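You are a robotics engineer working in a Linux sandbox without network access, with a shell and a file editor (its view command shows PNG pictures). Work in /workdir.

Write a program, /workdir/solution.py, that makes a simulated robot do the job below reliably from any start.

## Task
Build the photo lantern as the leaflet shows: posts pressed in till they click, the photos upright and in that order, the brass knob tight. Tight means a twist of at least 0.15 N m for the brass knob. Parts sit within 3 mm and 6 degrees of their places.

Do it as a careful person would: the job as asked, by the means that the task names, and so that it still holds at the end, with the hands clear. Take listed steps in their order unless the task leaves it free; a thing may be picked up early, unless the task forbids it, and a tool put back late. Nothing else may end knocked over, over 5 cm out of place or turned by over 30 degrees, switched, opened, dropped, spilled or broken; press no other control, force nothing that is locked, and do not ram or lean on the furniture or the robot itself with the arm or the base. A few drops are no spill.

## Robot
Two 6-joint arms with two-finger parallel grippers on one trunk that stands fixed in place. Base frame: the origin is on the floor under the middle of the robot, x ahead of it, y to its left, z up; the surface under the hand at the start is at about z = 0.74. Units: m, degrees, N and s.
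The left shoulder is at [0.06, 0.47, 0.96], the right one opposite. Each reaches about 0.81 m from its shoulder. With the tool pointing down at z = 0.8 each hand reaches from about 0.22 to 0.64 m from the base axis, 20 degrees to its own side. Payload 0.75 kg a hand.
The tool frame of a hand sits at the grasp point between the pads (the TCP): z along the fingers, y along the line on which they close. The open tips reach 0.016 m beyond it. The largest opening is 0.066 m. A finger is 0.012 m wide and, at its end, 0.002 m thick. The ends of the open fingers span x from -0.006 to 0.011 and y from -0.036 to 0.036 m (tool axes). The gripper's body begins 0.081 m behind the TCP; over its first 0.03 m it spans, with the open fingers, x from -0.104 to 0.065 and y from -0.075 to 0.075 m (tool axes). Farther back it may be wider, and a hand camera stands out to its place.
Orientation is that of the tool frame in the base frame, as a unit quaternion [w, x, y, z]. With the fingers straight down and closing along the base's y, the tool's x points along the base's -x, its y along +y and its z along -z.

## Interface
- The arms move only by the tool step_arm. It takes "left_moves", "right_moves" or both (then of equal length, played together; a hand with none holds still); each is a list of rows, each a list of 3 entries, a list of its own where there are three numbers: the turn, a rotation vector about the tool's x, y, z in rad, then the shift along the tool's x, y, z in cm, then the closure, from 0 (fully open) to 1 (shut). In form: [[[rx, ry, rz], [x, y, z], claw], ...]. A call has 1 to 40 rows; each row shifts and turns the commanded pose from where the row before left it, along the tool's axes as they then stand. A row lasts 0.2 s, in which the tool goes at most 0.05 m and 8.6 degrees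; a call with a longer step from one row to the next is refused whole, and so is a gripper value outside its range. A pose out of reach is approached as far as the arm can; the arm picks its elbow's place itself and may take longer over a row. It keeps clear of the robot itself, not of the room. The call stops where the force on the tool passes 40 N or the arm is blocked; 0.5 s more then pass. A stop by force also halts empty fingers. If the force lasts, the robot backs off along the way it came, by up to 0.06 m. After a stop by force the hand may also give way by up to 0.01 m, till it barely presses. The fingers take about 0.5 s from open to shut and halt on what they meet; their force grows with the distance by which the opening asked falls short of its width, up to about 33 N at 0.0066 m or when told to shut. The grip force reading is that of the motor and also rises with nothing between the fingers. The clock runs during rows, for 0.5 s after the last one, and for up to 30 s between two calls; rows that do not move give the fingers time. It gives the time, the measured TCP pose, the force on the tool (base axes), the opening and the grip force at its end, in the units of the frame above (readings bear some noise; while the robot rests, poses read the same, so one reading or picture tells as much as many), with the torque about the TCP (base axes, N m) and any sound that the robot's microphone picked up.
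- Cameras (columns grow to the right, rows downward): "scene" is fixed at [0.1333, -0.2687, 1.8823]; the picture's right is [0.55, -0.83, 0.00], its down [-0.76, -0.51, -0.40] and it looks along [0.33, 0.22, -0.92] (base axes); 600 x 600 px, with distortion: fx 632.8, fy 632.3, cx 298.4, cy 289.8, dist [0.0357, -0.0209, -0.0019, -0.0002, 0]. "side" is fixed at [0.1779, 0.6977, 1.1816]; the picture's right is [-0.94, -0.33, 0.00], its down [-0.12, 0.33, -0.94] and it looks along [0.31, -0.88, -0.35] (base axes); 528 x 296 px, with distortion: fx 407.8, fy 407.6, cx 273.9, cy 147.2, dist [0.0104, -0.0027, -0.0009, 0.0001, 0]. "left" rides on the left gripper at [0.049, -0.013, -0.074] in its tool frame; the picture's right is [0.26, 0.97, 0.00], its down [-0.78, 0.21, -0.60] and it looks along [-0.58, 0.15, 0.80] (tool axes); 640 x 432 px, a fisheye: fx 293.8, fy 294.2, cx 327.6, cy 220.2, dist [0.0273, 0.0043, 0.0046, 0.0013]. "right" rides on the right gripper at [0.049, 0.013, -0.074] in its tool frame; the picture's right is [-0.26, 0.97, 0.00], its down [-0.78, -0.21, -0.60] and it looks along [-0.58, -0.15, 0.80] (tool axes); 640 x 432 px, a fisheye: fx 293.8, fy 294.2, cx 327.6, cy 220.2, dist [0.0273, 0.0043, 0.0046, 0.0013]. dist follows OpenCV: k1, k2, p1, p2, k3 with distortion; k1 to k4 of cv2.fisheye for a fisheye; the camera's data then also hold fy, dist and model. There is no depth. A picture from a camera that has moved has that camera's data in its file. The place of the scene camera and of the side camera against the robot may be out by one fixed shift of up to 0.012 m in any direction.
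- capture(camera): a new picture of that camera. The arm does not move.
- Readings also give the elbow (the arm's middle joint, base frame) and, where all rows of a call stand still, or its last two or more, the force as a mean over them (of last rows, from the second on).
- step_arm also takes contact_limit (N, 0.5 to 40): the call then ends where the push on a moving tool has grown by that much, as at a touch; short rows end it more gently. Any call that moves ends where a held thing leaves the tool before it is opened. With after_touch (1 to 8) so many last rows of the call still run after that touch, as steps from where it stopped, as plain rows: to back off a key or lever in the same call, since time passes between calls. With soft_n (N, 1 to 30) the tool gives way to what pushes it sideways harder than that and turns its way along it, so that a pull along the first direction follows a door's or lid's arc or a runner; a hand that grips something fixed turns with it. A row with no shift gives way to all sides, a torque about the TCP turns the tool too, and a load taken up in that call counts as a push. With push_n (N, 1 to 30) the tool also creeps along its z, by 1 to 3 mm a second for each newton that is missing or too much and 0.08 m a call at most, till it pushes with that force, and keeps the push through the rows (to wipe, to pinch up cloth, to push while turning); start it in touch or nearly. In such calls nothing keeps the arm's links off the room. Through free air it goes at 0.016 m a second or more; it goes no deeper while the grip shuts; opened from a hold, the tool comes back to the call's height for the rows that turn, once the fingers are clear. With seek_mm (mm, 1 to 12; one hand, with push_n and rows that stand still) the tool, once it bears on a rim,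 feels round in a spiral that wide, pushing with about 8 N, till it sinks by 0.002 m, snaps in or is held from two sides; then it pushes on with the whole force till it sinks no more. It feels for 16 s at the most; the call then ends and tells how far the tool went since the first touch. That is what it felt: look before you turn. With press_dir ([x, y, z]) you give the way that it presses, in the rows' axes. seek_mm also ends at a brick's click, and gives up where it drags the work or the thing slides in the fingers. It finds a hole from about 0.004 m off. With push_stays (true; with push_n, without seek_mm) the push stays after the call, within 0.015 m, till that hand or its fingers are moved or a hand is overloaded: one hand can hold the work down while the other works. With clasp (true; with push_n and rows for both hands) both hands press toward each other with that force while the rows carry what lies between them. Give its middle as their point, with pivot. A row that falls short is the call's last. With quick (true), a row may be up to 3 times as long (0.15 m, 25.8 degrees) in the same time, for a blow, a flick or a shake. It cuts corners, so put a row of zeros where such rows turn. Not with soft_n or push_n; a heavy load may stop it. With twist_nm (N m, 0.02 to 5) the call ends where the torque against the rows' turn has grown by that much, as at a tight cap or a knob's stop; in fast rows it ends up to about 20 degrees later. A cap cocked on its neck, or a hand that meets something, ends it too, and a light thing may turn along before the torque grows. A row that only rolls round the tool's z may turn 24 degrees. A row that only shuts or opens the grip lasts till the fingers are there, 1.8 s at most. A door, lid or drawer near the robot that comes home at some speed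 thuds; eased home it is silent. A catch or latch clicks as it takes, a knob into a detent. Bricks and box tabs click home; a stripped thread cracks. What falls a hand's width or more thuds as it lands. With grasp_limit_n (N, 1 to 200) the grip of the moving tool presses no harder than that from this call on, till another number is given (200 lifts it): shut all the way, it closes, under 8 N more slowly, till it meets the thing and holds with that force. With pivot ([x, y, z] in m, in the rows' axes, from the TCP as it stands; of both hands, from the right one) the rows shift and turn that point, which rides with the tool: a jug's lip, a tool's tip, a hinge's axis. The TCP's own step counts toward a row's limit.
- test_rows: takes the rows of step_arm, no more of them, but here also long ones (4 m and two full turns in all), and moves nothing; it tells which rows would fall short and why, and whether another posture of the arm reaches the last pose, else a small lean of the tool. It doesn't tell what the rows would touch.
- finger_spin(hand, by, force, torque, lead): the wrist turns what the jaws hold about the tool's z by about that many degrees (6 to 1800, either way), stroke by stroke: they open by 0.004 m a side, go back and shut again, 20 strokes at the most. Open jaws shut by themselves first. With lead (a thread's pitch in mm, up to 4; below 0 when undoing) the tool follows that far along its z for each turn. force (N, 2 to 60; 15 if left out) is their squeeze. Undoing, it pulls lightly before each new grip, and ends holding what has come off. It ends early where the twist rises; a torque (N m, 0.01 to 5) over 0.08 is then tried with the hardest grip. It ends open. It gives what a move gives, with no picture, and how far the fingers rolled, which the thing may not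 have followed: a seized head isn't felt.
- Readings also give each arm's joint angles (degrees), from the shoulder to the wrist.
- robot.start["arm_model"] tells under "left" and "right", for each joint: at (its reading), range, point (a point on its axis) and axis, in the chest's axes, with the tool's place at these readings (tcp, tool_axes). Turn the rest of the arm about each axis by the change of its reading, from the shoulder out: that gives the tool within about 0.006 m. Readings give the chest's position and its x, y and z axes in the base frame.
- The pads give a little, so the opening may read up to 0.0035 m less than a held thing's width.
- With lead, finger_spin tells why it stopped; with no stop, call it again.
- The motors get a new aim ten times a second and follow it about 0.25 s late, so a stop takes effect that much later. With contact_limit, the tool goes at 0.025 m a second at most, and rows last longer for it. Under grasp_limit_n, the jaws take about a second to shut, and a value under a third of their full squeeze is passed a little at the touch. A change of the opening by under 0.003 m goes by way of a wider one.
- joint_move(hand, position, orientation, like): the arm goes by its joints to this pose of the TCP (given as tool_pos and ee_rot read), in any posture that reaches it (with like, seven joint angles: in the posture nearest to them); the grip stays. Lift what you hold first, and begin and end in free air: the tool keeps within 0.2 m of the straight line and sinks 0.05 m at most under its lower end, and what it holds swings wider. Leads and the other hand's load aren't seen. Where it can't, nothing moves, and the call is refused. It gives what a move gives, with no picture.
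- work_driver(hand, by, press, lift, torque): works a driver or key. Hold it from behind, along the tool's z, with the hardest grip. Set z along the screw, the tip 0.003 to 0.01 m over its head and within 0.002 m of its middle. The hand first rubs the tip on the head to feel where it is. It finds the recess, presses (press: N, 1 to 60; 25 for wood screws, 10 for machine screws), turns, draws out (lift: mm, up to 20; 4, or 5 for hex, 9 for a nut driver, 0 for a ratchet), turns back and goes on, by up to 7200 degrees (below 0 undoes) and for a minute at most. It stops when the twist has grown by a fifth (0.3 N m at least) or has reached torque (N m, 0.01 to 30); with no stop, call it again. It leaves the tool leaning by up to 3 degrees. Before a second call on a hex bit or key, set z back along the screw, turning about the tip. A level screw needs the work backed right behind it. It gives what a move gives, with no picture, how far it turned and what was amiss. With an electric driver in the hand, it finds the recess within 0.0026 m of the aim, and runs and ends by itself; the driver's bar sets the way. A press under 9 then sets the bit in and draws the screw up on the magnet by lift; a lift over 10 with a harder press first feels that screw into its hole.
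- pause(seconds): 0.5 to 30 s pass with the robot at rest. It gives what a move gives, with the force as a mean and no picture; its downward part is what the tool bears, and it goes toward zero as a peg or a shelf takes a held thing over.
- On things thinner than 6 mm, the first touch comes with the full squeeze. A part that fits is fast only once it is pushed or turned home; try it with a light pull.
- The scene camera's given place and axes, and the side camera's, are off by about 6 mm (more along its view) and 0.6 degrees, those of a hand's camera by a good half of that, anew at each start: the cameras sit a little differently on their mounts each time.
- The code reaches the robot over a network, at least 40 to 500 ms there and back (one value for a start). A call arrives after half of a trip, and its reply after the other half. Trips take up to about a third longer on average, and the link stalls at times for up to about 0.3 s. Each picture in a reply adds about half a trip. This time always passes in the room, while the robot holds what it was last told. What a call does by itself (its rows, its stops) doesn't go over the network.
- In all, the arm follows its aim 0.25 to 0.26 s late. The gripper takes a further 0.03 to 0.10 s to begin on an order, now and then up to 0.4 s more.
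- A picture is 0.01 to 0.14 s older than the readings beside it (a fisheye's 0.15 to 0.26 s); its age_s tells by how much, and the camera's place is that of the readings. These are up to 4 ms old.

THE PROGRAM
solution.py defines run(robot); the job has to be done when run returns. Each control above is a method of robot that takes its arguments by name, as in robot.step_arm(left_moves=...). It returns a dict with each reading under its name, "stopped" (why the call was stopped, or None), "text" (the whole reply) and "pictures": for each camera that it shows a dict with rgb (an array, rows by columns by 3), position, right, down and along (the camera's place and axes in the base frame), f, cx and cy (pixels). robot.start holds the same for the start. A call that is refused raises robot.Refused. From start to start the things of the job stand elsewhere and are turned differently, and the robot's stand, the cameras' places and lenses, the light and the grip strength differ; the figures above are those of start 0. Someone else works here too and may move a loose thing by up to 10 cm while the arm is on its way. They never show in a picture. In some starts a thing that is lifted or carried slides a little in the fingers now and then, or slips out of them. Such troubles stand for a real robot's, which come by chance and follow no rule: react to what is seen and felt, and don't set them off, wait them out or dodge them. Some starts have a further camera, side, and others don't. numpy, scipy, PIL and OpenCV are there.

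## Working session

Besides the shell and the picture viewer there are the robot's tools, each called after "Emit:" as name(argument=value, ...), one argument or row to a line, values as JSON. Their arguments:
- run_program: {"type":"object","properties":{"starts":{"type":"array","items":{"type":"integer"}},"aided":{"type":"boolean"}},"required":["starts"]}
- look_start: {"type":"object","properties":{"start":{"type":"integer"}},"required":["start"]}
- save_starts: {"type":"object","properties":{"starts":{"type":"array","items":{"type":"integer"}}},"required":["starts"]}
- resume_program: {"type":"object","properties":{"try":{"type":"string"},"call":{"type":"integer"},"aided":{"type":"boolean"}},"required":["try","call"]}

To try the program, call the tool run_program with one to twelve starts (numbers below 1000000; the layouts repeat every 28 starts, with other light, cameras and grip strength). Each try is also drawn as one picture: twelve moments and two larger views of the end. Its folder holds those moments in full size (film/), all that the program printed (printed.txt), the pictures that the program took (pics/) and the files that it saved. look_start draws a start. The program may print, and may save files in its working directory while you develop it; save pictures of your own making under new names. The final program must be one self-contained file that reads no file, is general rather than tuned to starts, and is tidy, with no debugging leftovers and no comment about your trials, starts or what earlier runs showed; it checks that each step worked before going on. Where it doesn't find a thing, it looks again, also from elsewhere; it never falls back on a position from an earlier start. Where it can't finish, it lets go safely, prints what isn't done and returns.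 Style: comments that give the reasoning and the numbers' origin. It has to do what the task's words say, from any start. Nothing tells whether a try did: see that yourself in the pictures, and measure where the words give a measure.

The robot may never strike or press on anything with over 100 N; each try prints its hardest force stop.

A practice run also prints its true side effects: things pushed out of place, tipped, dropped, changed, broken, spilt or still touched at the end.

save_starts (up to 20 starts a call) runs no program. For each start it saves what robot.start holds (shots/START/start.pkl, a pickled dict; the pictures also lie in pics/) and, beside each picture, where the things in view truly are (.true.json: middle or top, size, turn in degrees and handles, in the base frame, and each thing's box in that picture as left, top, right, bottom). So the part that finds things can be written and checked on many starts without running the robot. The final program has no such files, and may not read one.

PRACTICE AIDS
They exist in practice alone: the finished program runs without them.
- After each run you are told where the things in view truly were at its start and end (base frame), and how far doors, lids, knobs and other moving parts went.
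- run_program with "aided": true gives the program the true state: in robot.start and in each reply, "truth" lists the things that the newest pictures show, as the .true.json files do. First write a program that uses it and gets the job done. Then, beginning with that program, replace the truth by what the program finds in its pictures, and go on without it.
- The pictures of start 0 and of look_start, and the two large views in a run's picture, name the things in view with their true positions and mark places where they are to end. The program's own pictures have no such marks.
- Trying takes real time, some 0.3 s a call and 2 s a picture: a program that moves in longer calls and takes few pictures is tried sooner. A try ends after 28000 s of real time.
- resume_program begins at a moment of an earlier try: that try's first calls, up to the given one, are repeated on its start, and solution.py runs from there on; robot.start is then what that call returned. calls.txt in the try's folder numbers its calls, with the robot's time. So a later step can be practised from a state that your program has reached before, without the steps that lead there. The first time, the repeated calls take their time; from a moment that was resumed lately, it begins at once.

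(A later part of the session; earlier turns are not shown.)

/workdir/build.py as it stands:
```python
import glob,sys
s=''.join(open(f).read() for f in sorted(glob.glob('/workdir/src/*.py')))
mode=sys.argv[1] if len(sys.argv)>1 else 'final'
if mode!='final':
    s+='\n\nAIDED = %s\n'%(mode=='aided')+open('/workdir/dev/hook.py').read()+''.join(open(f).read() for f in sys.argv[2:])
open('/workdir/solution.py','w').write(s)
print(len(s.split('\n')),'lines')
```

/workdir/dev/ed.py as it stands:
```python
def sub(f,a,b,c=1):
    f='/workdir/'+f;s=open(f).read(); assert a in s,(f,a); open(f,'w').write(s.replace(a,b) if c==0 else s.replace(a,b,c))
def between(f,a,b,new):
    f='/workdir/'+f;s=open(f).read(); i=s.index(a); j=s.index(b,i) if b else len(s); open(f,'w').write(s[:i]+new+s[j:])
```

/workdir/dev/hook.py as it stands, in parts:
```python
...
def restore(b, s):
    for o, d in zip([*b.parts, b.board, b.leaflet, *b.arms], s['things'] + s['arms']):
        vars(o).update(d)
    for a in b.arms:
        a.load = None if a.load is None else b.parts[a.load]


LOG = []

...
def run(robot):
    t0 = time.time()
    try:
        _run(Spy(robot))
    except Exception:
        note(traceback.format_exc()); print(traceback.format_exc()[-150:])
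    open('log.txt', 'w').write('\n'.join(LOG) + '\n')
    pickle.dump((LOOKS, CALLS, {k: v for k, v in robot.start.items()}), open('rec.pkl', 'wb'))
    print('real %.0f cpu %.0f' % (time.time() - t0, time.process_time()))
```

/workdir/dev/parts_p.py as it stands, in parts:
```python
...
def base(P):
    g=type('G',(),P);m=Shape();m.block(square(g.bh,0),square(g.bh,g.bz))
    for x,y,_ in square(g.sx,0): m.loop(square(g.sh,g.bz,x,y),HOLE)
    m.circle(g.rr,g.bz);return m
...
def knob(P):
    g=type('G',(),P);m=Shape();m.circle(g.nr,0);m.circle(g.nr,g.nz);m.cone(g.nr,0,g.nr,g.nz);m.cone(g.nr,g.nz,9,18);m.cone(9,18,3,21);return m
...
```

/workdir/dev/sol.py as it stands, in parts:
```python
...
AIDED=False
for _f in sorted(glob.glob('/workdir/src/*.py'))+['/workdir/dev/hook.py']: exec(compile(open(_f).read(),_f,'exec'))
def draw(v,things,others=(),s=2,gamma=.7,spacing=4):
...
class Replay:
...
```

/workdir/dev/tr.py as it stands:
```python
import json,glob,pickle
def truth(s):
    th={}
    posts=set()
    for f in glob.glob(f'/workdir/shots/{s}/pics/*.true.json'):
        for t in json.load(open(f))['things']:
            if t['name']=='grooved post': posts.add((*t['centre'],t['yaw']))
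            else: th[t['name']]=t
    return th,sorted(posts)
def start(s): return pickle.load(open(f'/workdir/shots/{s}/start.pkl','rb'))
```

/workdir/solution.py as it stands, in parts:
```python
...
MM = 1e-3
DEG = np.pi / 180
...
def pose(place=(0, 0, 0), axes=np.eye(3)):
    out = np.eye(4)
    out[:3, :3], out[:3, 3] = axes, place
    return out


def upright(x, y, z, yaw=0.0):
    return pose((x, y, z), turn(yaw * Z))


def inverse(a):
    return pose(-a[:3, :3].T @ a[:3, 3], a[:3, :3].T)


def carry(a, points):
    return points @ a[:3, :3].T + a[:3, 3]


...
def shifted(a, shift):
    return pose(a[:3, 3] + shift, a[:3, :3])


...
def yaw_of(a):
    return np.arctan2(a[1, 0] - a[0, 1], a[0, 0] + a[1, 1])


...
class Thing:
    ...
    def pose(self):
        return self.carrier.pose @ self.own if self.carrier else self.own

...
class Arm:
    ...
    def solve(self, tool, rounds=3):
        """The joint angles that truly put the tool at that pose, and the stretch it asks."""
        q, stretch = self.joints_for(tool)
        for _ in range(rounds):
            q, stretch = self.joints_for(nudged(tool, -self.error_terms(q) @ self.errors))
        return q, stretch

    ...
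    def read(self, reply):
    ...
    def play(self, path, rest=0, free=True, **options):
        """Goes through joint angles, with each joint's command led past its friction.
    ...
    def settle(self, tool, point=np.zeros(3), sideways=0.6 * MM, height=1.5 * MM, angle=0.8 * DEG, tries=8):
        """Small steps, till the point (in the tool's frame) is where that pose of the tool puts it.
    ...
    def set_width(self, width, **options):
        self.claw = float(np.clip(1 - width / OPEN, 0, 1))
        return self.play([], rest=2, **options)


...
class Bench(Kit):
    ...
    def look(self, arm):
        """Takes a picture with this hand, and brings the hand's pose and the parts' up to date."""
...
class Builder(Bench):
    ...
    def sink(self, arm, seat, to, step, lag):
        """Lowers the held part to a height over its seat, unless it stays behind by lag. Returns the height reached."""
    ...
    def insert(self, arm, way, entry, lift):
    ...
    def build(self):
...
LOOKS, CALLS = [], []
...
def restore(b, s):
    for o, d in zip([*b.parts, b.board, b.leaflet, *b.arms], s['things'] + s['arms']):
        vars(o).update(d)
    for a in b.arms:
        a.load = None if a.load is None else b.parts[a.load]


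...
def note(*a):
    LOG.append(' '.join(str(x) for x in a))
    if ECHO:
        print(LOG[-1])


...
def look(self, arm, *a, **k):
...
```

```bash
cd /workdir; for s in 4 16 9 7; do echo == $s; grep -E "^(PART|ENTERED|RELEASED|width|not in)" runs/010_start$s/log.txt | tr '\n' ' ' | sed 's/PART/\n/g' | cut -c1-170; echo; done; sed -n '/PART knob/,$p' runs/010_start4/log.txt | grep -v "^left\|^chest\|elbow\|joint" | cut -c1-260 | head -70
```

```text
== 4
width 0.0389 
 post 0.19 right 30 25 width 0.0191 ENTERED post 0 RELEASED [0.24 1.21 0.48] [ 1.02 -0.15 -0.45] 
 post 0.09 right 25 64 width 0.0191 ENTERED post 0 RELEASED [0.17 0.67 0.22] [ 0.6  -0.05 -0.45] 
 post 0.1 right 25 91 width 0.0191 ENTERED post 0 RELEASED [0.27 1.16 0.16] [ 0.66 -0.15 -0.52] 
 post 0.07 right 25 126 width 0.0191 ENTERED post 0 RELEASED [0.23 0.58 0.34] [ 0.54 -0.17 -0.2 ] 
 votive 1.63 right 7 161 width 0.0383 ENTERED votive 0 RELEASED [ 0.39  0.54 -1.86] [0.48 0.11 0.15] 
 green photo 0.27 left 15 200 width 0.0029 ENTERED green photo 0 RELEASED [ 2.48 -1.21 -0.96] [-0.3  -1.09  0.02] 
 blue photo 0.28 left 15 244 width 0.0029 ENTERED blue photo 1 RELEASED [ 0.1   0.41 -0.44] [ 0.13  0.1  -0.  ] 
 orange photo 3.02 left 45 293 width 0.0029 ENTERED orange photo 0 RELEASED [ 3.19  0.36 -0.99] [ 0.52 -0.36  0.14] 
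 white photo 1.08 left 35 334 width 0.0029 ENTERED white photo 0 RELEASED [ 0.19 -2.62 -0.74] [-0.54 -0.06 -0.04] 
 deck 0.43 left 20 372 width 0.0193 ENTERED deck 0 RELEASED [-0.44 -0.19 -0.38] [ 0.26  0.14 -0.13] 
 roof 0.78 right 10 412 width 0.0371 ENTERED roof 0 RELEASED [0.72 0.39 0.55] [-0.09  0.05 -0.13] 
 cowl 1.53 right 40 454 width 0.0482 ENTERED cowl 0 RELEASED [ 0.01  1.48 -0.73] [-0.77 -0.85 -0.02] 
 knob 1.65 right 0 485 width 0.025 not in ENTERED knob 11 RELEASED [-0.14 -0.24 39.37] [-1.3   1.11 18.88] 

== 16
width 0.0389 
 post 0.11 right 25 23 width 0.0191 ENTERED post 1 RELEASED [ 0.36  1.01 -0.08] [ 0.43 -0.16 -0.48] 
 post 0.08 right 25 65 width 0.0191 ENTERED post 0 RELEASED [0.16 0.78 0.24] [ 0.61 -0.08 -0.08] 
 post 0.1 right 25 94 width 0.0191 ENTERED post 1 RELEASED [0.37 1.31 0.05] [ 0.6  -0.2  -0.77] 
 post 0.1 right 25 129 width 0.0191 ENTERED post 1 RELEASED [0.28 0.84 0.58] [ 0.96 -0.26 -0.16] 
 votive 1.45 right 7 174 width 0.0384 ENTERED votive 0 RELEASED [ 0.71  1.39 -1.57] [ 0.81  0.35 -0.02] 
 green photo 0.27 left 15 208 width 0.0029 ENTERED green photo 1 RELEASED [ 0.21 -1.45 -1.2 ] [-0.53  0.06 -0.06] 
 blue photo 0.23 left 15 263 width 0.0029 ENTERED blue photo 0 RELEASED [-0.15 -1.62 -0.71] [-0.58  0.26 -0.09] 
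 orange photo 2.96 left 45 304 width 0.0029 ENTERED orange photo 0 RELEASED [ 1.42 -0.79  0.35] [ 0.   -0.49 -0.08] 
 white photo 0.92 left 35 342 width 0.0029 ENTERED white photo 0 RELEASED [-0.77 -2.65  0.4 ] [-0.79  0.5  -0.11] 
 deck 0.52 left 20 378 width 0.0192 ENTERED deck 0 RELEASED [ 0.45 -1.09 -0.04] [0.21 0.25 0.12] 
 roof 0.89 right 10 405 width 0.0371 ENTERED roof 0 RELEASED [0.32 0.75 0.22] [-0.04 -0.17 -0.01] 
 cowl 0.52 right 10 437 width 0.0504 ENTERED cowl 0 RELEASED [ 0.07  0.27 -0.74] [ 0.69 -0.46 -0.03] 
 knob 1.42 right 0 471 width 0.0251 not in ENTERED knob 11 RELEASED [-0.54 -0.41 23.19] [-0.67  0.18 13.54] 

== 9
width 0.0389 
 post 0.1 right 25 24 width 0.0191 ENTERED post 0 RELEASED [0.24 0.62 0.29] [ 0.5  -0.07 -0.1 ] 
 post 0.08 right 25 59 width 0.0191 ENTERED post 0 RELEASED [0.19 0.95 0.43] [ 0.86 -0.11 -0.19] 
 post 0.1 right 25 92 width 0.0191 ENTERED post 0 RELEASED [0.06 0.71 0.49] [ 0.59 -0.04  0.05] 
 post 0.06 right 25 124 width 0.0191 ENTERED post 0 RELEASED [0.03 0.55 0.3 ] [ 0.52 -0.09 -0.34] 
 votive 1.45 right 7 160 width 0.0383 ENTERED votive 0 RELEASED [ 0.64  1.56 -1.88] [ 0.45  0.28 -0.4 ] 
 green photo 0.17 left 10 186 width 0.0026 ENTERED green photo 0 RELEASED [ 1.03 -0.62 -1.11] [-0.42 -0.67  0.04] 
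 blue photo 0.18 left 15 233 width 0.0026 ENTERED blue photo 0 RELEASED [-0.44 -1.7  -0.54] [-0.43  0.29  0.12] 
 orange photo 1.73 left 35 272 width 0.0026 ENTERED orange photo 0 RELEASED [ 1.32 -0.92 -1.09] [-0.3  -0.34 -0.23] 
 white photo 0.98 left 30 306 width 0.0026 ENTERED white photo 0 RELEASED [-0.83 -2.49 -0.49] [-0.52  0.49 -0.02] 
 deck 0.36 left 10 343 width 0.0191 ENTERED deck 0 RELEASED [ 0.07 -0.61  0.01] [0.24 0.19 0.29] 
 roof 0.74 right 10 374 width 0.037 ENTERED roof 0 RELEASED [0.41 0.47 0.55] [ 0.12 -0.01  0.07] 
 cowl 0.65 right 10 409 

== 7
width 0.0389 
 post 0.14 right 25 24 width 0.0191 ENTERED post 0 RELEASED [0.22 1.65 0.15] [ 1.07 -0.17 -0.14] 
 post 0.1 right 25 63 width 0.0191 ENTERED post 0 RELEASED [0.13 0.35 0.49] [ 0.64 -0.09 -0.65] 
 post 0.12 right 25 97 width 0.0191 ENTERED post 0 RELEASED [0.12 1.1  0.06] [ 0.57 -0.05 -0.3 ] 
 post 0.09 right 25 133 width 0.0191 ENTERED post 0 RELEASED [0.23 0.76 0.21] [ 0.56 -0.13 -0.02] 
 votive 1.51 right 7 163 width 0.0384 ENTERED votive 0 RELEASED [ 0.82  0.99 -1.78] [ 0.05  0.12 -0.02] 

PART knob 1.65 right 0 485
travel right None 0 0.0 13 [0.03 0.03]
  #487 t646 look r 0.66 [-0.   0.2 -0.6] [-0.   0.2  0.1] kno:0.34/49 0.1s
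  #490 t649 look r 0.60 [-0.6 -0.   0. ] [-0.   0.1  0.1]  0.1s
width 0.025
  #495 t654 look r 0.69 [0.3 0.1 0.3] [ 0.  -0.1 -0.1] kno:0.66/63 0.9s
travel right 0 0 0.0 18 [0.03 0.01]
  #498 t661 look r 0.60 [ 0.6 -0.   0.1] [ 0.2 -0.1 -0.5] kno:0.57/69 1.0s
  #502 t665 look r 0.58 [-0.5 -0.1 -0.6] [ 0.   0.1 -0. ] kno:0.55/69 1.1s
   #504 settled True [ 0.  -0.4  8.9] [-0.1  0.1 -0.1] [4.5 6.7 0.3] 
   #505 sink 4.9 [-0.1  0.3  6.2] [-0.  -0.2  0. ] [5.3 6.7 1.6] 
   #506 sink 1.6 [0.2 0.1 5.8] [ 0.3  0.3 -0.1] [4.7 5.6 3.3] 
  #508 t672 look r 0.52 [ 0.2 -0.   0.2] [-0.1 -0.  -0. ] roo:0.32/128 kno:0.50/67 1.0s
   #509 settled True [ 0.1 -0.3  8.6] [-0.3  0.2  0.2] [-5.3 -7.1 -3.2] 
   #510 sink 4.6 [ 0.6 -1.   5.7] [ 0.1 -0.2 -0.1] [5.4 6.  1.2] 
   #511 sink 1.6 [ 0.8 -0.7  5.2] [ 0.5 -0.1 -0.3] [ 1.4 -0.9  9.8] 
   #512 sink -1.4 [ 0.8 -0.7  5.2] [ 0.5 -0.1 -0.2] [-3.1 -7.8  2.5] 
  #514 t678 look r 0.57 [-0.   0.6  0.4] [0. 0. 0.] kno:0.54/67 1.0s
   #517 settled True [ 0.2 -0.4  7.5] [-0.1  0.1 -0.2] [ 0.9  1.1 -3. ] 
   #518 sink 3.5 [ 0.5 -0.2  5.8] [ 0.2 -0.2 -0.1] [4.6 7.  1.9] 
   #519 sink 0.5 [0.8 0.2 5.4] [ 0.4 -0.1  0. ] [-1.4 -3.6 11.6] 
  #521 t685 look r 0.58 [0.1 0.4 0.3] [ 0.1 -0.   0. ] kno:0.52/69 1.0s
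   #528 settled True [ 0.2 -0.3  7.3] [-0.1  0.1 -0.1] [-1.9 -3.6 -2.5] 
   #529 sink 3.3 [0.2 0.3 7.1] [-0.  -0.   0.1] [3.  6.2 1.6] 
   #530 sink -0.7 [ 0.8 -0.5  5.6] [ 0.4 -0.3  0.1] [3.2 4.  3.8] 
  #532 t695 look r 0.61 [-0.9  1.4  0.9] [ 0.1 -0.   0.2] kno:0.49/69 1.0s
   #537 settled True [-0.3  0.3  7.9] [0.  0.2 0.1] [4.7 7.4 1. ] 
   #538 sink 3.9 [0.  0.2 5.8] [ 0.  -0.   0.1] [4.9 6.2 2.5] 
   #539 sink 0.9 [0.2 0.1 5.7] [ 0.3 -0.1  0.1] [4.1 6.6 3.2] 
  #541 t703 look r 0.57 [0.1 0.2 0.1] [-0. -0.  0.] cow:0.33/68 kno:0.54/68 0.9s
   #550 settled False [-0.5 -0.7  8.3] [-0.3  0.1 -0. ] [ 2.3  3.  -0.9] 
   #551 sink 4.3 [0.3 0.5 5.9] [ 0.3 -0.1 -0. ] [3.5 6.5 1.7] 
   #552 sink 1.3 [0.7 0.8 5.3] [ 0.5 -0.1 -0. ] [ 1.2  1.7 14.4] 
  #554 t714 look r 0.56 [-0.1  0.2  0.4] [0. 0. 0.] kno:0.48/65 1.0s
   #562 settled True [-0.   0.4  7.8] [-0.  -0.1 -0. ] [-1.5 -2.7  0.1] 
   #563 sink 3.8 [ 0.6 -0.3  6.2] [ 0.  -0.  -0.1] [3.4 4.6 0.3] 
   #564 sink 0.6 [0.9 0.4 5.7] [ 0.3 -0.1 -0. ] [ 0.1 -3.2 10.5] 
  #566 t725 look r 0.59 [-0.3  0.2 -0. ] [0. 0. 0.] kno:0.53/64 1.0s
   #570 settled True [ 0.4 -0.3  7.7] [-0.1 -0.1  0.1] [ 2.1  2.3 -0.9] 
   #571 sink 3.7 [ 0.4 -0.2  7.9] [-0.1 -0.1 -0. ] [3.8 3.9 0.3] 
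  #573 t732 look r 0.56 [-0.2  0.4  0.4] [0.1 0.  0. ] kno:0.56/66 1.0s
   #576 settled True [ 0.2 -0.2  7.2] [-0. -0.  0.] [-1.7 -3.4 -3.3] 
   #577 sink 3.2 [ 0.6 -0.5  5.9] [ 0.1 -0.3  0. ] [4.9 4.8 1.4] 
   #578 sink 0.2 [ 0.8 -0.1  5.5] [ 0.5 -0.2  0. ] [ 2.8  1.8 16. ] 
  #580 t738 look r 0.58 [-0.1  0.1 -0.1] [-0.  0. -0.] kno:0.46/66 1.0s
   #589 settled False [ 0.1 -0.5  7.3] [ 0.1  0.  -0.1] [-2.  -4.2 -1.8] 
   #590 sink 3.3 [ 0.7 -0.1  5.3] [ 0.1 -0.   0. ] [ 3.4  3.5 12.7] 
   #591 sink 0.3 [ 0.8 -0.1  5.4] [ 0.5 -0.2  0. ] [ 1.8  4.2 14.1] 
  #593 t750 look r 0.61 [0.2 0.3 0.9] [ 0.1 -0.1 -0. ] kno:0.56/64 1.0s
   #602 settled False [-1.6  1.1  8. ] [0.1 0.2 0.1] [0.5 0.7 1.6] 
   #603 sink 4.0 [ 0.4 -0.4  6.2] [ 0.1 -0.1 -0.1] [5.  7.8 3.1] 
   #604 sink 0.8 [0.7 0.1 5.7] [ 0.6 -0.2 -0. ] [ 2.2  4.3 15.7] 
  #606 t761 look r 0.59 [-0.1  0.1 -0.4] [0.  0.1 0.1] kno:0.42/63 1.0s
   #612 settled True [ 0.3 -0.2  7.7] [-0.1 -0.  -0. ] [ 5.5  7.5 -1. ] 
   #613 sink 3.7 [ 0.3 -0.4  5.7] [ 0.2 -0.1 -0. ] [5.9 7.5 1.5] 
   #614 sink 0.7 [ 0.7 -0.1  5.2] [ 0.4 -0.1 -0. ] [ 0.3  0.7 10.2] 
not in
ENTERED knob 11
   #615 sink -5.0 [0.9 0.3 5. ] [ 0.8 -0.3 -0.1] [ 1.   1.2 16. ] 
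t: 805.6
right_tool_pos: [0.361, -0.0128, 0.9974]
right_ee_rot: [0.038, 0.0, 0.999, -0.003]
right_contact_force: [4.4, 6.2, 2.2]
right_torque: [-0.1, 0.03, -0.04]
right_width: 0.0657
right_grasp_force: 0.1
stopped: the force on the tool changed by as much as was asked; the commanded pose is now the measured one
fingers rolled: 60.0
strokes: 1
t: 809.5
```

View /workdir/runs/010_start4/film.png

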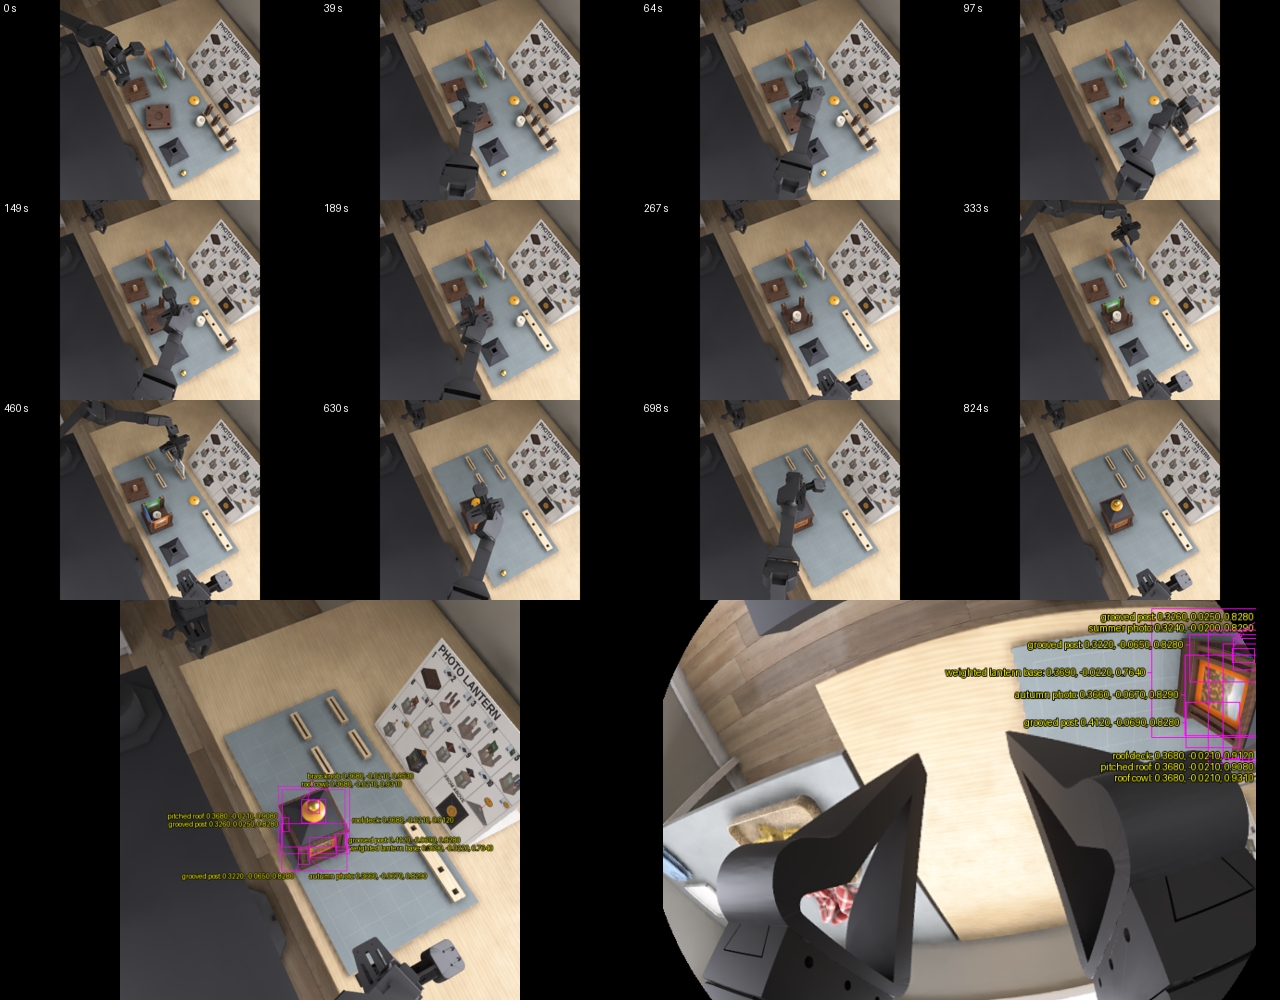

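```bash
cd /workdir && export OMP_NUM_THREADS=1 && cat > dev/tk.py <<'E'
from sol import *
run,name,lo,hi=sys.argv[1],sys.argv[2],int(sys.argv[3]),int(sys.argv[4]);side=sys.argv[5] if len(sys.argv)>5 else 'right'
r=Replay(run)
for n in range(lo,hi+1):
    if n not in r.calls: break
    _,nm,k,o,_=r.calls[n]
    t=[(x['centre'],x['yaw'],x['tilt']) for x in o.get('truth') or [] if name in x['name']]
    print(n,nm,t,o.get(side+'_tool_pos'),o.get(side+'_contact_force'),o.get(side+'_torque'),o.get(side+'_width'),[l[:150] for l in o.get('text','').split('\n') if not l.startswith(('left','right','chest','t:','truth'))] if nm!='capture' else '')
E
python3 dev/tk.py 010_start4 knob 612 625; python3 dev/tk.py 010_start16 knob 595 608; tail -12 runs/010_start9/log.txt | head -3;  sed -n '/PART cowl/,/Traceback/p' runs/010_start9/log.txt
```

```text
612 step_arm [([0.368, -0.021, 0.955], 60.0, 0)] [0.3608, -0.0132, 0.9648] [5.5, 7.5, -1.0] [-0.14, 0.04, 0.02] 0.0245 []
613 step_arm [([0.368, -0.021, 0.953], 60.0, 0)] [0.3606, -0.0135, 0.9628] [5.9, 7.5, 1.5] [-0.28, 0.18, -0.03] 0.0245 []
614 step_arm [([0.368, -0.021, 0.953], 60.0, 0)] [0.3611, -0.0134, 0.9623] [0.3, 0.7, 10.2] [-0.13, 0.11, -0.03] 0.0245 []
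615 step_arm [([0.368, -0.021, 0.953], 60.0, 0)] [0.3613, -0.0131, 0.9622] [1.0, 1.2, 16.0] [-0.29, 0.23, 0.03] 0.0245 []
616 finger_spin [([0.368, -0.021, 0.953], 0.0, 0)] [0.361, -0.0128, 0.9974] [4.4, 6.2, 2.2] [-0.1, 0.03, -0.04] 0.0657 ['stopped: the force on the tool changed by as much as was asked; the commanded pose is now the measured one', 'fingers rolled: 60.0', 'strokes: 1']
617 finger_spin [([0.368, -0.021, 0.953], 0.0, 0)] [0.3596, -0.0138, 0.9949] [-1.7, -2.1, -2.0] [0.03, -0.1, 0.02] 0.0 ['fingers rolled: 0.0', 'strokes: 0', 'stopped: the jaws are shut, and hold nothing']
618 finger_spin [([0.368, -0.021, 0.953], 0.0, 0)] [0.3598, -0.0138, 0.9958] [-1.0, -0.6, -2.5] [0.05, -0.1, 0.01] 0.0 ['fingers rolled: 0.0', 'strokes: 0', 'stopped: the jaws are shut, and hold nothing']
619 finger_spin [([0.368, -0.021, 0.953], 0.0, 0)] [0.3599, -0.0137, 0.9962] [-0.8, 0.1, -1.2] [0.04, -0.05, -0.01] 0.0 ['fingers rolled: 0.0', 'strokes: 0', 'stopped: the jaws are shut, and hold nothing']
620 step_arm [([0.368, -0.021, 0.953], 0.0, 0)] [0.36, -0.0136, 0.9965] [0.3, -0.5, -1.4] [0.08, -0.06, 0.0] 0.0 []
621 step_arm [([0.368, -0.021, 0.953], 0.0, 0)] [0.3604, -0.0139, 0.9967] [1.7, 3.9, 0.9] [-0.03, 0.07, 0.02] 0.0329 []
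622 step_arm [([0.368, -0.021, 0.953], 0.0, 0)] [0.3535, -0.019, 1.0512] [4.4, 5.8, 1.3] [0.08, -0.08, 0.03] 0.0329 []
623 pause [([0.368, -0.021, 0.953], 0.0, 0)] [0.3534, -0.0191, 1.0515] [2.3, 5.2, -0.3] [0.12, -0.06, 0.02] 0.0329 []
624 capture [([0.368, -0.021, 0.953], 0.0, 0)] None None None None 
625 step_arm [([0.368, -0.021, 0.953], 0.0, 0)] [0.2967, -0.3991, 1.0399] [3.0, 1.8, 2.9] [-0.08, 0.12, 0.01] 0.0329 []
595 step_arm [([0.377, -0.038, 0.954], -163.0, 1)] [0.3753, -0.0323, 0.962] [3.0, 3.5, -1.2] [0.11, -0.04, 0.03] 0.025 []
596 step_arm [([0.378, -0.038, 0.953], -163.0, 0)] [0.3761, -0.0319, 0.9606] [1.6, 1.7, 11.5] [-0.03, 0.13, 0.0] 0.025 []
597 step_arm [([0.378, -0.038, 0.953], -163.0, 0)] [0.3761, -0.0318, 0.9606] [3.2, 3.6, 15.0] [-0.07, 0.22, -0.03] 0.025 []
598 step_arm [([0.378, -0.037, 0.953], -163.0, 0)] [0.3762, -0.0318, 0.9605] [1.5, -0.9, 17.6] [-0.02, 0.12, 0.03] 0.025 []
599 finger_spin [([0.378, -0.037, 0.951], -93.0, 0)] [0.3768, -0.0315, 0.9653] [-1.1, -1.9, -0.6] [0.1, 0.0, 0.02] 0.0395 ['fingers rolled: 650.0', 'strokes: 8']
600 finger_spin [([0.379, -0.036, 0.951], 91.0, 0)] [0.3752, -0.0299, 0.9774] [-3.2, -3.9, -1.7] [0.06, 0.01, 0.01] 0.0 ['fingers rolled: 180.0', 'strokes: 2', 'stopped: the grip shut on nothing']
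601 finger_spin [([0.379, -0.036, 0.951], 91.0, 0)] [0.3754, -0.0298, 0.9777] [-1.9, -3.6, -1.8] [0.05, -0.03, 0.0] 0.0 ['fingers rolled: 0.0', 'strokes: 0', 'stopped: the jaws are shut, and hold nothing']
602 finger_spin [([0.379, -0.036, 0.951], 91.0, 0)] [0.3755, -0.0297, 0.9779] [-2.6, -3.1, -1.1] [0.06, 0.05, 0.06] 0.0 ['fingers rolled: 0.0', 'strokes: 0', 'stopped: the jaws are shut, and hold nothing']
603 step_arm [([0.379, -0.036, 0.951], 91.0, 0)] [0.3756, -0.0296, 0.9779] [-1.8, -2.3, -0.7] [0.05, -0.01, 0.04] 0.0 []
604 step_arm [([0.379, -0.036, 0.951], 91.0, 0)] [0.3752, -0.0298, 0.9782] [-1.9, -3.1, -1.2] [0.06, -0.08, 0.01] 0.033 []
605 step_arm [([0.379, -0.036, 0.951], 91.0, 0)] [0.375, -0.0294, 1.022] [-5.0, -7.4, -2.3] [0.09, -0.01, 0.0] 0.033 []
606 pause [([0.379, -0.036, 0.951], 91.0, 0)] [0.375, -0.0291, 1.0221] [-4.6, -5.8, -2.8] [0.08, -0.03, -0.01] 0.033 []
607 capture [([0.379, -0.036, 0.951], 91.0, 0)] None None None None 
608 step_arm [([0.379, -0.036, 0.951], 91.0, 0)] [0.2987, -0.3992, 1.036] [2.8, 0.9, 1.3] [-0.02, 0.12, 0.0] 0.033 []
    self.take(part, arm, hold)
    ~~~~~~~~~^^^^^^^^^^^^^^^^^
  File "solution.py", line 1131, in take
PART cowl 0.65 right 10 409
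travel right 0 0 0.0 27 [0.03 0.03]
  #411 t572 look r 0.56 [ 0.6 -0.2  0.1] [-0.   0.  -0.1] cow:0.36/108 0.0s
  #415 t576 look r 0.48 [ 0.2 -0.2  0.3] [-0.  -0.1  0.1] cow:0.26/151 0.0s
Traceback (most recent call last):
```

```bash
cd /workdir && export OMP_NUM_THREADS=1 && cat > dev/resume.py <<'E'
"""resume.py RUN LOOKCALL 'code' [more RUN LOOKCALL pairs via comma] -> builds solution.py that restores the state before that look."""
from sol import *
import base64,zlib,os
states=[]
for run,n in zip(sys.argv[1].split(','),map(int,sys.argv[2].split(','))):
    r=Replay(run)
    snap=[l for l in r.looks if l[0]==n][0][2]
    st={k:v for k,v in r.start.items() if k not in('pictures','truth','text')}
    st['pictures']={c:{a:b for a,b in p.items() if a!='rgb'} for c,p in r.start['pictures'].items()}
    states.append((r.calls[n][3]['t'],n,st,snap))
blob=base64.b64encode(zlib.compress(pickle.dumps(states))).decode()
code=open(sys.argv[3]).read() if os.path.exists(sys.argv[3]) else sys.argv[3]
open('/workdir/tmp/res.py','w').write('''

import base64, zlib
def _run(robot):
    now = robot.start
    _, robot.n, robot.start, snap = min(pickle.loads(zlib.decompress(base64.b64decode(%r))), key=lambda s: abs(s[0] - now['t']))
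    Arm.find_camera = lambda s, p: 1
    self = Builder(robot)
    restore(self, snap)
    exec(%r, dict(globals(), self=self, robot=robot))
'''%(blob,code))
os.system('cd /workdir && python3 build.py dev tmp/res.py')
E
cat > tmp/k1.py <<'E'
arm=self.right; knob=self.knob
self.look(arm)
seat=upright(*carry(self.base.pose,np.array([0,0,.188])),yaw_of(knob.pose))
arm.settle(shifted(seat,8*MM*Z)@inverse(arm.grip),arm.grip[:3,3],.5*MM,1*MM,.6*DEG)
self.sink(arm,seat,3*MM,4*MM,3*MM)
grip=arm.grip
h=knob.pose[2,3]-seat[2,3]
def tool(angle,height): return shifted(seat,height*Z)@upright(0,0,0,-angle)@inverse(grip)
def show(tag,r):
    t=[(x['centre'],x['yaw'],x['tilt']) for x in r.get('truth') or [] if 'knob' in x['name'] or 'base' in x['name']]
    note('#%d'%robot.n,tag,'h %.1f'%(h/MM),(carry(arm.tool,grip[:3,3])-seat[:3,3])/MM,'q5 %.1f lead %.1f'%(arm.q[5]/DEG,(arm.aim-arm.q)[5]/DEG),r['right_contact_force'],r['right_torque'],r['right_width'],r['right_grasp_force'],t,[l[:100] for l in r['text'].split('\n') if l.startswith(('stopped','heard'))])
def arc(a,b,h0,h1,step,**k):
    n=int(abs(b-a)/step)+1
    try: r=arm.play([arm.solve(tool(a+(b-a)*s,h0+(h1-h0)*s))[0] for s in np.arange(1,n+1)/n],**k)
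    except Trouble: r=CALLS[-1][3]
    return r
q0=arm.q[5]
lo,hi=-140*DEG-q0,140*DEG-q0
arm.load=None
a=0
for stroke in range(10):
    r=arc(a,hi,h-1*MM,h-1*MM-(hi-a)/(2*np.pi)*MM,8*DEG,free=False,twist_nm=.12,grasp_limit_n=12)
    h-=(arm.q[5]-q0-a)/(2*np.pi)*MM
    show('turn',r)
    if r['stopped']: break
    arm.play([arm.q],free=False)
    arm.set_width(.037)
    show('back',arc(hi,lo,h,h,8*DEG))
    arm.settle(tool(lo,h),grip[:3,3],.8*MM,1*MM)
    show('shut',arm.set_width(0))
    a=lo
arm.set_width(0,grasp_limit_n=200)
a=arm.q[5]-q0
for i in range(30):
    r=arc(a,a+2*DEG,h,h,3*DEG,free=False);a+=2*DEG
    show('tighten',r)
E
python3 dev/resume.py 010_start4 605 tmp/k1.py 2>&1 | tail -3; grep -n "#606" runs/010_start4/log.txt;  sed -n 604,608p runs/010_start4/calls.txt
python3 - <<'E'
import sys;sys.path.insert(0,'/workdir/dev')
import tr
for s in range(28):
    th,p=tr.truth(s)
    for n,t in th.items():
        if t.get('tilt',0)>0 and 'photo' not in n or ('foot_top_z' in t and t['foot_top_z'][0]!=.749 and n.split()[-1] not in('board','leaflet','basket')): print(s,n,t['centre'],t['tilt'],t['foot_top_z'])
E
```

```text
    snap=[l for l in r.looks if l[0]==n][0][2]
         ~~~~~~~~~~~~~~~~~~~~~~~~~~~~~~~^^^
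IndexError: list index out of range
295:  #606 t761 look r 0.59 [-0.1  0.1 -0.4] [0.  0.1 0.1] kno:0.42/63 1.0s
604 759.2 s step_arm
605 760.1 s step_arm
606 761.2 s pause
607 761.3 s capture
608 763.1 s step_arm
0 flameless votive [0.59, -0.426, 0.773] 0 [0.74, 0.806]
3 flameless votive [0.599, -0.429, 0.773] 0 [0.74, 0.806]
6 roof cowl [0.698, -0.263, 0.746] 0 [0.74, 0.752]
7 brass knob [0.51, -0.38, 0.75] 0 [0.74, 0.761]
9 roof cowl [0.62, -0.404, 0.751] 12 [0.738, 0.764]
14 flameless votive [0.631, -0.308, 0.777] 16 [0.738, 0.816]
17 roof cowl [0.483, -0.401, 0.751] 13 [0.738, 0.765]
18 roof cowl [0.712, -0.364, 0.746] 0 [0.74, 0.752]
19 pitched roof [0.441, -0.357, 0.763] 6 [0.74, 0.786]
22 roof cowl [0.638, -0.434, 0.746] 0 [0.74, 0.752]
23 brass knob [0.671, -0.23, 0.75] 0 [0.74, 0.761]
24 flameless votive [0.518, -0.329, 0.773] 0 [0.74, 0.806]
24 roof cowl [0.732, -0.273, 0.746] 0 [0.74, 0.752]
26 brass knob [0.669, -0.252, 0.75] 0 [0.74, 0.761]
```

```bash
cd /workdir && export OMP_NUM_THREADS=1 && python3 dev/resume.py 010_start4 606 tmp/k1.py 2>&1 | tail -3
```

```text
1369 lines
```

Emit:
resume_program(
  try="010_start4",
  call=605,
  aided=true,
)

```text
start 4: the program ran to its end; ended at 932 s after 63 calls; force stops 0; side effects: pl knob is still touched; pl post0 does not stay where it was left; picture: runs/011_start4/film.png
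truly, at the start (base frame, m): weighted lantern base middle [0.38, -0.016, 0.764], turned 157.0 degrees; flameless votive middle [0.55, -0.132, 0.782], turned -4.0 degrees; spring photo middle [0.485, 0.162, 0.799], turned -89.0 degrees; summer photo middle [0.598, 0.289, 0.799], turned -89.0 degrees; autumn photo middle [0.483, 0.287, 0.799], turned -89.0 degrees; winter photo middle [0.6, 0.164, 0.799], turned -89.0 degrees; roof deck middle [0.343, 0.175, 0.78], turned -7.0 degrees; pitched roof middle [0.368, -0.2, 0.766], turned -89.0 degrees; roof cowl middle [0.587, -0.016, 0.755], turned -175.0 degrees; grooved post middle [0.602, -0.111, 0.812], turned -89.0 degrees; grooved post middle [0.603, -0.171, 0.812], turned -89.0 degrees; grooved post middle [0.604, -0.231, 0.812], turned -89.0 degrees; grooved post middle [0.605, -0.291, 0.812], turned -89.0 degrees; brass knob middle [0.359, -0.304, 0.759], turned 119.0 degrees; lantern project board middle [0.465, 0.012, 0.751], turned -89.0 degrees; yellow baby t-shirt middle [0.553, -0.878, 0.765], its own corners (two of the hem, then the upper outer ends) [[0.509, -0.857, 0.746], [0.541, -0.861, 0.747], [0.491, -0.848, 0.748], [0.584, -0.932, 0.746]], the middle of its top edge [0.561, -0.809, 0.747], 28% lying open
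truly, at the end (base frame, m): weighted lantern base middle [0.369, -0.023, 0.766], turned 177.0 degrees; flameless votive middle [0.369, -0.024, 0.809], turned 43.0 degrees; spring photo middle [0.371, 0.019, 0.833], turned -3.0 degrees; summer photo middle [0.324, -0.023, 0.831], turned -93.0 degrees; autumn photo middle [0.366, -0.071, 0.83], turned -3.0 degrees; winter photo middle [0.414, -0.028, 0.831], turned -93.0 degrees; roof deck middle [0.369, -0.03, 0.915], turned -93.0 degrees; pitched roof middle [0.369, -0.03, 0.911], turned -3.0 degrees; roof cowl middle [0.369, -0.032, 0.934], turned -131.0 degrees; grooved post middle [0.416, 0.017, 0.832], turned -4.0 degrees; grooved post middle [0.326, 0.021, 0.832], turned -4.0 degrees; grooved post middle [0.411, -0.073, 0.829], turned -4.0 degrees; grooved post middle [0.322, -0.068, 0.829], turned -3.0 degrees; brass knob middle [0.369, -0.032, 0.95], turned -87.0 degrees; lantern project board middle [0.465, 0.012, 0.751], turned -89.0 degrees; lantern leaflet middle [0.774, 0.0, 0.873], turned -89.0 degrees
pped"] or "out of reach")
<run_path>.Trouble: stopped in row 1 (right hand): the held thing left the tool; the commanded pose is now the measured one

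real 373 cpu 3
```

```bash
cd /workdir; d=$(ls -d runs/011*); echo $d; cut -c1-250 $d/log.txt
```

```text
runs/011_start4
  #607 t761 look r 0.42 [ 0.1  0.1 -0.1] [0.  0.1 0.1] bas:0.06/176 kno:0.41/63 1.1s
   #612 sink 3.7 [0.8 0.  6. ] [ 0.1 -0.1  0. ] [5.  7.8 2. ] 
   #613 sink 0.7 [1.2 0.4 5.7] [ 0.2 -0.2  0. ] [ 2.7  3.5 13.9] 
#614 turn h 5.5 [ 0.39 -0.34  5.6 ] q5 138.7 lead 0.6 [-5.2, -9.2, -1.5] [0.05, -0.17, 0.04] 0.0248 13.7 [([0.369, -0.022, 0.764], 177.0, 0), ([0.368, -0.021, 0.953], -2.0, 0)] []
#617 back h 5.5 [0.42 0.57 5.97] q5 -142.2 lead -0.3 [-5.7, -7.8, -2.6] [0.09, -0.1, 0.02] 0.0367 0.0 [([0.369, -0.022, 0.764], 177.0, 0), ([0.368, -0.021, 0.953], -2.0, 0)] []
#618 shut h 5.5 [0.84 0.38 5.67] q5 -142.7 lead 0.2 [-5.3, -8.3, -0.7] [0.1, -0.08, 0.01] 0.0252 10.1 [([0.369, -0.022, 0.764], 177.0, 0), ([0.368, -0.021, 0.953], -2.0, 0)] []
#619 turn h 4.8 [ 0.5  -0.37  5.14] q5 138.9 lead 0.4 [-3.8, -5.4, -0.8] [0.12, -0.13, 0.02] 0.025 10.1 [([0.369, -0.022, 0.764], 177.0, 0), ([0.369, -0.022, 0.952], 79.0, 0)] []
#622 back h 4.8 [ 0.15 -0.72  5.33] q5 -142.4 lead -0.2 [-5.3, -7.6, -2.8] [0.12, -0.05, -0.04] 0.0371 0.0 [([0.369, -0.022, 0.764], 177.0, 0), ([0.369, -0.022, 0.952], 79.0, 0)] []
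#623 shut h 4.8 [ 0.56 -0.98  4.98] q5 -142.8 lead 0.2 [-5.5, -7.6, -0.2] [0.11, -0.08, -0.04] 0.0248 9.8 [([0.369, -0.022, 0.764], 177.0, 0), ([0.369, -0.022, 0.952], 79.0, 0)] []
#624 turn h 4.0 [ 0.62 -1.34  4.26] q5 138.8 lead 0.6 [-3.8, -6.8, -0.4] [0.04, -0.03, 0.05] 0.0248 9.8 [([0.369, -0.022, 0.764], 177.0, 0), ([0.368, -0.022, 0.951], 160.0, 0)] []
#627 back h 4.0 [ 0.79 -1.18  5.99] q5 -142.3 lead -0.2 [-4.0, -7.5, -2.1] [0.1, -0.04, 0.02] 0.0369 0.0 [([0.369, -0.022, 0.764], 177.0, 0), ([0.369, -0.023, 0.951], 160.0, 0)] []
#630 shut h 4.0 [-0.14 -0.83  6.81] q5 -142.7 lead 0.3 [-3.1, -2.4, 0.3] [0.05, -0.09, -0.03] 0.0254 9.6 [([0.369, -0.022, 0.764], 177.0, 0), ([0.368, -0.022, 0.951], 160.0, 0)] []
#631 turn h 3.2 [ 0.85 -0.7   5.18] q5 139.0 lead 0.4 [-4.6, -7.2, 0.1] [0.12, -0.11, 0.07] 0.025 10.4 [([0.369, -0.022, 0.764], 177.0, 0), ([0.369, -0.022, 0.951], -116.0, 0)] []
#634 back h 3.2 [ 1.03 -0.78  3.92] q5 -142.6 lead -0.0 [-3.4, -4.9, -1.0] [0.02, 0.04, 0.03] 0.0371 0.0 [([0.369, -0.022, 0.764], 177.0, 0), ([0.369, -0.022, 0.951], -116.0, 0)] []
#638 shut h 3.2 [ 0.51 -0.53  2.98] q5 -142.4 lead 0.1 [-5.2, -8.2, -0.7] [0.15, -0.13, 0.02] 0.0256 10.0 [([0.369, -0.022, 0.764], 177.0, 0), ([0.369, -0.022, 0.951], -116.0, 0)] []
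#639 turn h 2.4 [ 0.4  -0.57  1.89] q5 139.2 lead 0.2 [-3.5, -5.7, 0.6] [0.09, -0.16, 0.0] 0.025 9.9 [([0.369, -0.022, 0.764], 177.0, 0), ([0.368, -0.023, 0.95], -29.0, 0)] []
#642 back h 2.4 [ 0.29 -1.3   3.38] q5 -142.6 lead -0.1 [-5.5, -7.5, -2.5] [0.12, -0.04, -0.02] 0.0371 0.0 [([0.369, -0.022, 0.764], 177.0, 0), ([0.368, -0.023, 0.95], -29.0, 0)] []
#648 shut h 2.4 [ 0.14 -0.43  2.61] q5 -142.6 lead 0.1 [4.9, 6.7, -0.5] [-0.09, 0.02, 0.0] 0.0254 9.3 [([0.369, -0.022, 0.764], 177.0, 0), ([0.368, -0.022, 0.95], -29.0, 0)] []
#649 turn h 1.7 [ 0.04 -0.64  1.61] q5 138.6 lead 0.7 [-5.1, -8.3, 0.8] [0.11, 0.01, 0.03] 0.0254 9.9 [([0.369, -0.022, 0.764], 177.0, 0), ([0.368, -0.022, 0.949], 51.0, 0)] []
#652 back h 1.7 [-0.68 -0.48  1.34] q5 -142.3 lead -0.2 [-6.1, -6.8, -2.6] [0.11, -0.04, 0.03] 0.0373 0.1 [([0.369, -0.022, 0.764], 177.0, 0), ([0.368, -0.022, 0.949], 51.0, 0)] []
#661 shut h 1.7 [2.79 0.94 1.66] q5 -142.6 lead 0.2 [-4.2, -7.7, -0.3] [0.06, -0.05, 0.01] 0.0247 10.2 [([0.369, -0.022, 0.764], 177.0, 0), ([0.368, -0.022, 0.949], 51.0, 0)] []
#662 turn h 0.9 [0.03 1.45 0.29] q5 138.8 lead 0.6 [-4.1, -5.3, -0.1] [0.14, -0.12, 0.01] 0.0245 10.1 [([0.369, -0.022, 0.764], 177.0, 0), ([0.369, -0.023, 0.948], 131.0, 0)] []
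#665 back h 0.9 [ 0.07 -0.77 -0.48] q5 -142.4 lead -0.2 [-4.5, -6.5, -1.5] [0.06, 0.01, -0.02] 0.0374 0.1 [([0.369, -0.022, 0.764], 177.0, 0), ([0.369, -0.023, 0.948], 131.0, 0)] []
#667 shut h 0.9 [1.4  0.44 1.01] q5 -142.7 lead -0.1 [1.4, 1.8, 5.8] [-0.05, 0.02, -0.01] 0.0248 10.0 [([0.369, -0.022, 0.764], 177.0, 0), ([0.368, -0.022, 0.948], 132.0, 0)] []
#668 turn h 0.1 [-1.29  3.24  3.4 ] q5 138.9 lead 0.5 [-4.3, -2.1, -0.9] [0.08, -0.13, 0.04] 0.0122 2.5 [([0.369, -0.023, 0.766], 177.0, 2), ([0.369, -0.031, 0.95], -88.0, 2)] []
Traceback (most recent call last):
  File "solution.py", line 1353, in run
    _run(Spy(robot))
    ~~~~^^^^^^^^^^^^
  File "solution.py", line 1368, in _run
    exec("arm=self.right; knob=self.knob\nself.look(arm)\nseat=upright(*carry(self.base.pose,np.array([0,0,.188])),yaw_of(knob.pose))\narm.settle(shifted(seat,8*MM*Z)@inverse(arm.grip),arm.grip[:3,3],.5*MM,1*MM,.6*DEG)\nself.sink(arm,seat,3*MM,4*MM,3
    ~~~~^^^^^^^^^^^^^^^^^^^^^^^^^^^^^^^^^^^^^^^^^^^^^^^^^^^^^^^^^^^^^^^^^^^^^^^^^^^^^^^^^^^^^^^^^^^^^^^^^^^^^^^^^^^^^^^^^^^^^^^^^^^^^^^^^^^^^^^^^^^^^^^^^^^^^^^^^^^^^^^^^^^^^^^^^^^^^^^^^^^^^^^^^^^^^^^^^^^^^^^^^^^^^^^^^^^^^^^^^^^^^^^^^^^^^^^^^^^^^^^^^^
  File "<string>", line 26, in <module>
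  File "solution.py", line 937, in play
    raise Trouble(reply["stopped"] or "out of reach")
<run_path>.Trouble: stopped in row 1 (right hand): the held thing left the tool; the commanded pose is now the measured one
```

```bash
cd /workdir && export OMP_NUM_THREADS=1 && tail -3 runs/011_start4/calls.txt && python3 - <<'E'
import sys;sys.path.insert(0,'/workdir/dev')
from ed import *
sub('dev/hook.py','''        a.load = None if a.load is None else b.parts[a.load]
''','''        a.load = None if a.load is None else b.parts[a.load]
    for p in b.parts:
        p.carrier = None if p.carrier is None else b.parts[p.carrier]
''')
sub('dev/hook.py',"note(traceback.format_exc()); print(traceback.format_exc()[-150:])","note('\\n'.join(l[:200] for l in traceback.format_exc().split('\\n') if '^^' not in l)); print(traceback.format_exc()[-150:])")
between('tmp/k1.py','for stroke in range(10):',None,'''for stroke in range(8):
    r=arc(a,hi,h-1*MM,h-1*MM-(hi-a)/(2*np.pi)*MM,8*DEG,free=False,twist_nm=.03)
    h-=(arm.q[5]-q0-a)/(2*np.pi)*MM
    show('turn',r)
    arm.play([arm.q],free=False)
    arm.set_width(.037)
    grip=pose((4*MM,0,grip[2,3]),grip[:3,:3])
    show('back',arc(arm.q[5]-q0,lo,h,h,8*DEG))
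    arm.settle(tool(lo,h),grip[:3,3],.8*MM,1*MM)
    show('shut',arm.set_width(0))
    a=lo
a=arm.q[5]-q0
n=0
for i in range(70):
    r=arc(a,a+4*DEG,h,h,3*DEG,free=False);a+=4*DEG;h-=MM/90
    show('tighten',r)
    n+=abs(r['right_torque'][2])>.2
    if n>4 or r['stopped']: break
arm.play([arm.q],free=False)
show('open',arm.set_width(.037))
''')
E
python3 dev/resume.py 010_start4 606 tmp/k1.py 2>&1 | tail -3
```

```text
666 920.3 s step_arm
667 931.6 s step_arm
668 932.4 s step_arm
1371 lines
```

Emit:
resume_program(
  try="010_start4",
  call=605,
  aided=true,
)

```text
start 4: the program ran to its end; ended at 985 s after 158 calls; force stops 0; side effects: none; picture: runs/012_start4/film.png
truly, at the start (base frame, m): weighted lantern base middle [0.38, -0.016, 0.764], turned 157.0 degrees; flameless votive middle [0.55, -0.132, 0.782], turned -4.0 degrees; spring photo middle [0.485, 0.162, 0.799], turned -89.0 degrees; summer photo middle [0.598, 0.289, 0.799], turned -89.0 degrees; autumn photo middle [0.483, 0.287, 0.799], turned -89.0 degrees; winter photo middle [0.6, 0.164, 0.799], turned -89.0 degrees; roof deck middle [0.343, 0.175, 0.78], turned -7.0 degrees; pitched roof middle [0.368, -0.2, 0.766], turned -89.0 degrees; roof cowl middle [0.587, -0.016, 0.755], turned -175.0 degrees; grooved post middle [0.602, -0.111, 0.812], turned -89.0 degrees; grooved post middle [0.603, -0.171, 0.812], turned -89.0 degrees; grooved post middle [0.604, -0.231, 0.812], turned -89.0 degrees; grooved post middle [0.605, -0.291, 0.812], turned -89.0 degrees; brass knob middle [0.359, -0.304, 0.759], turned 119.0 degrees; lantern project board middle [0.465, 0.012, 0.751], turned -89.0 degrees; yellow baby t-shirt middle [0.553, -0.878, 0.765], its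 own corners (two of the hem, then the upper outer ends) [[0.509, -0.857, 0.746], [0.541, -0.861, 0.747], [0.491, -0.848, 0.748], [0.584, -0.932, 0.746]], the middle of its top edge [0.561, -0.809, 0.747], 28% lying open
truly, at the end (base frame, m): weighted lantern base middle [0.369, -0.021, 0.764], turned 177.0 degrees; spring photo middle [0.371, 0.024, 0.829], turned -3.0 degrees; summer photo middle [0.324, -0.019, 0.829], turned -93.0 degrees; autumn photo middle [0.366, -0.066, 0.829], turned -3.0 degrees; roof deck middle [0.369, -0.021, 0.912], turned -93.0 degrees; pitched roof middle [0.369, -0.02, 0.908], turned -3.0 degrees; roof cowl middle [0.369, -0.02, 0.931], turned -131.0 degrees; grooved post middle [0.416, 0.021, 0.828], turned -4.0 degrees; grooved post middle [0.326, 0.026, 0.828], turned -4.0 degrees; grooved post middle [0.412, -0.069, 0.828], turned -4.0 degrees; grooved post middle [0.322, -0.064, 0.828], turned -3.0 degrees; brass knob middle [0.369, -0.021, 0.949], turned 163.0 degrees; lantern project board middle [0.465, 0.012, 0.751], turned -89.0 degrees; lantern leaflet middle [0.774, 0.0, 0.873], turned -89.0 degrees
real 495 cpu 3
```

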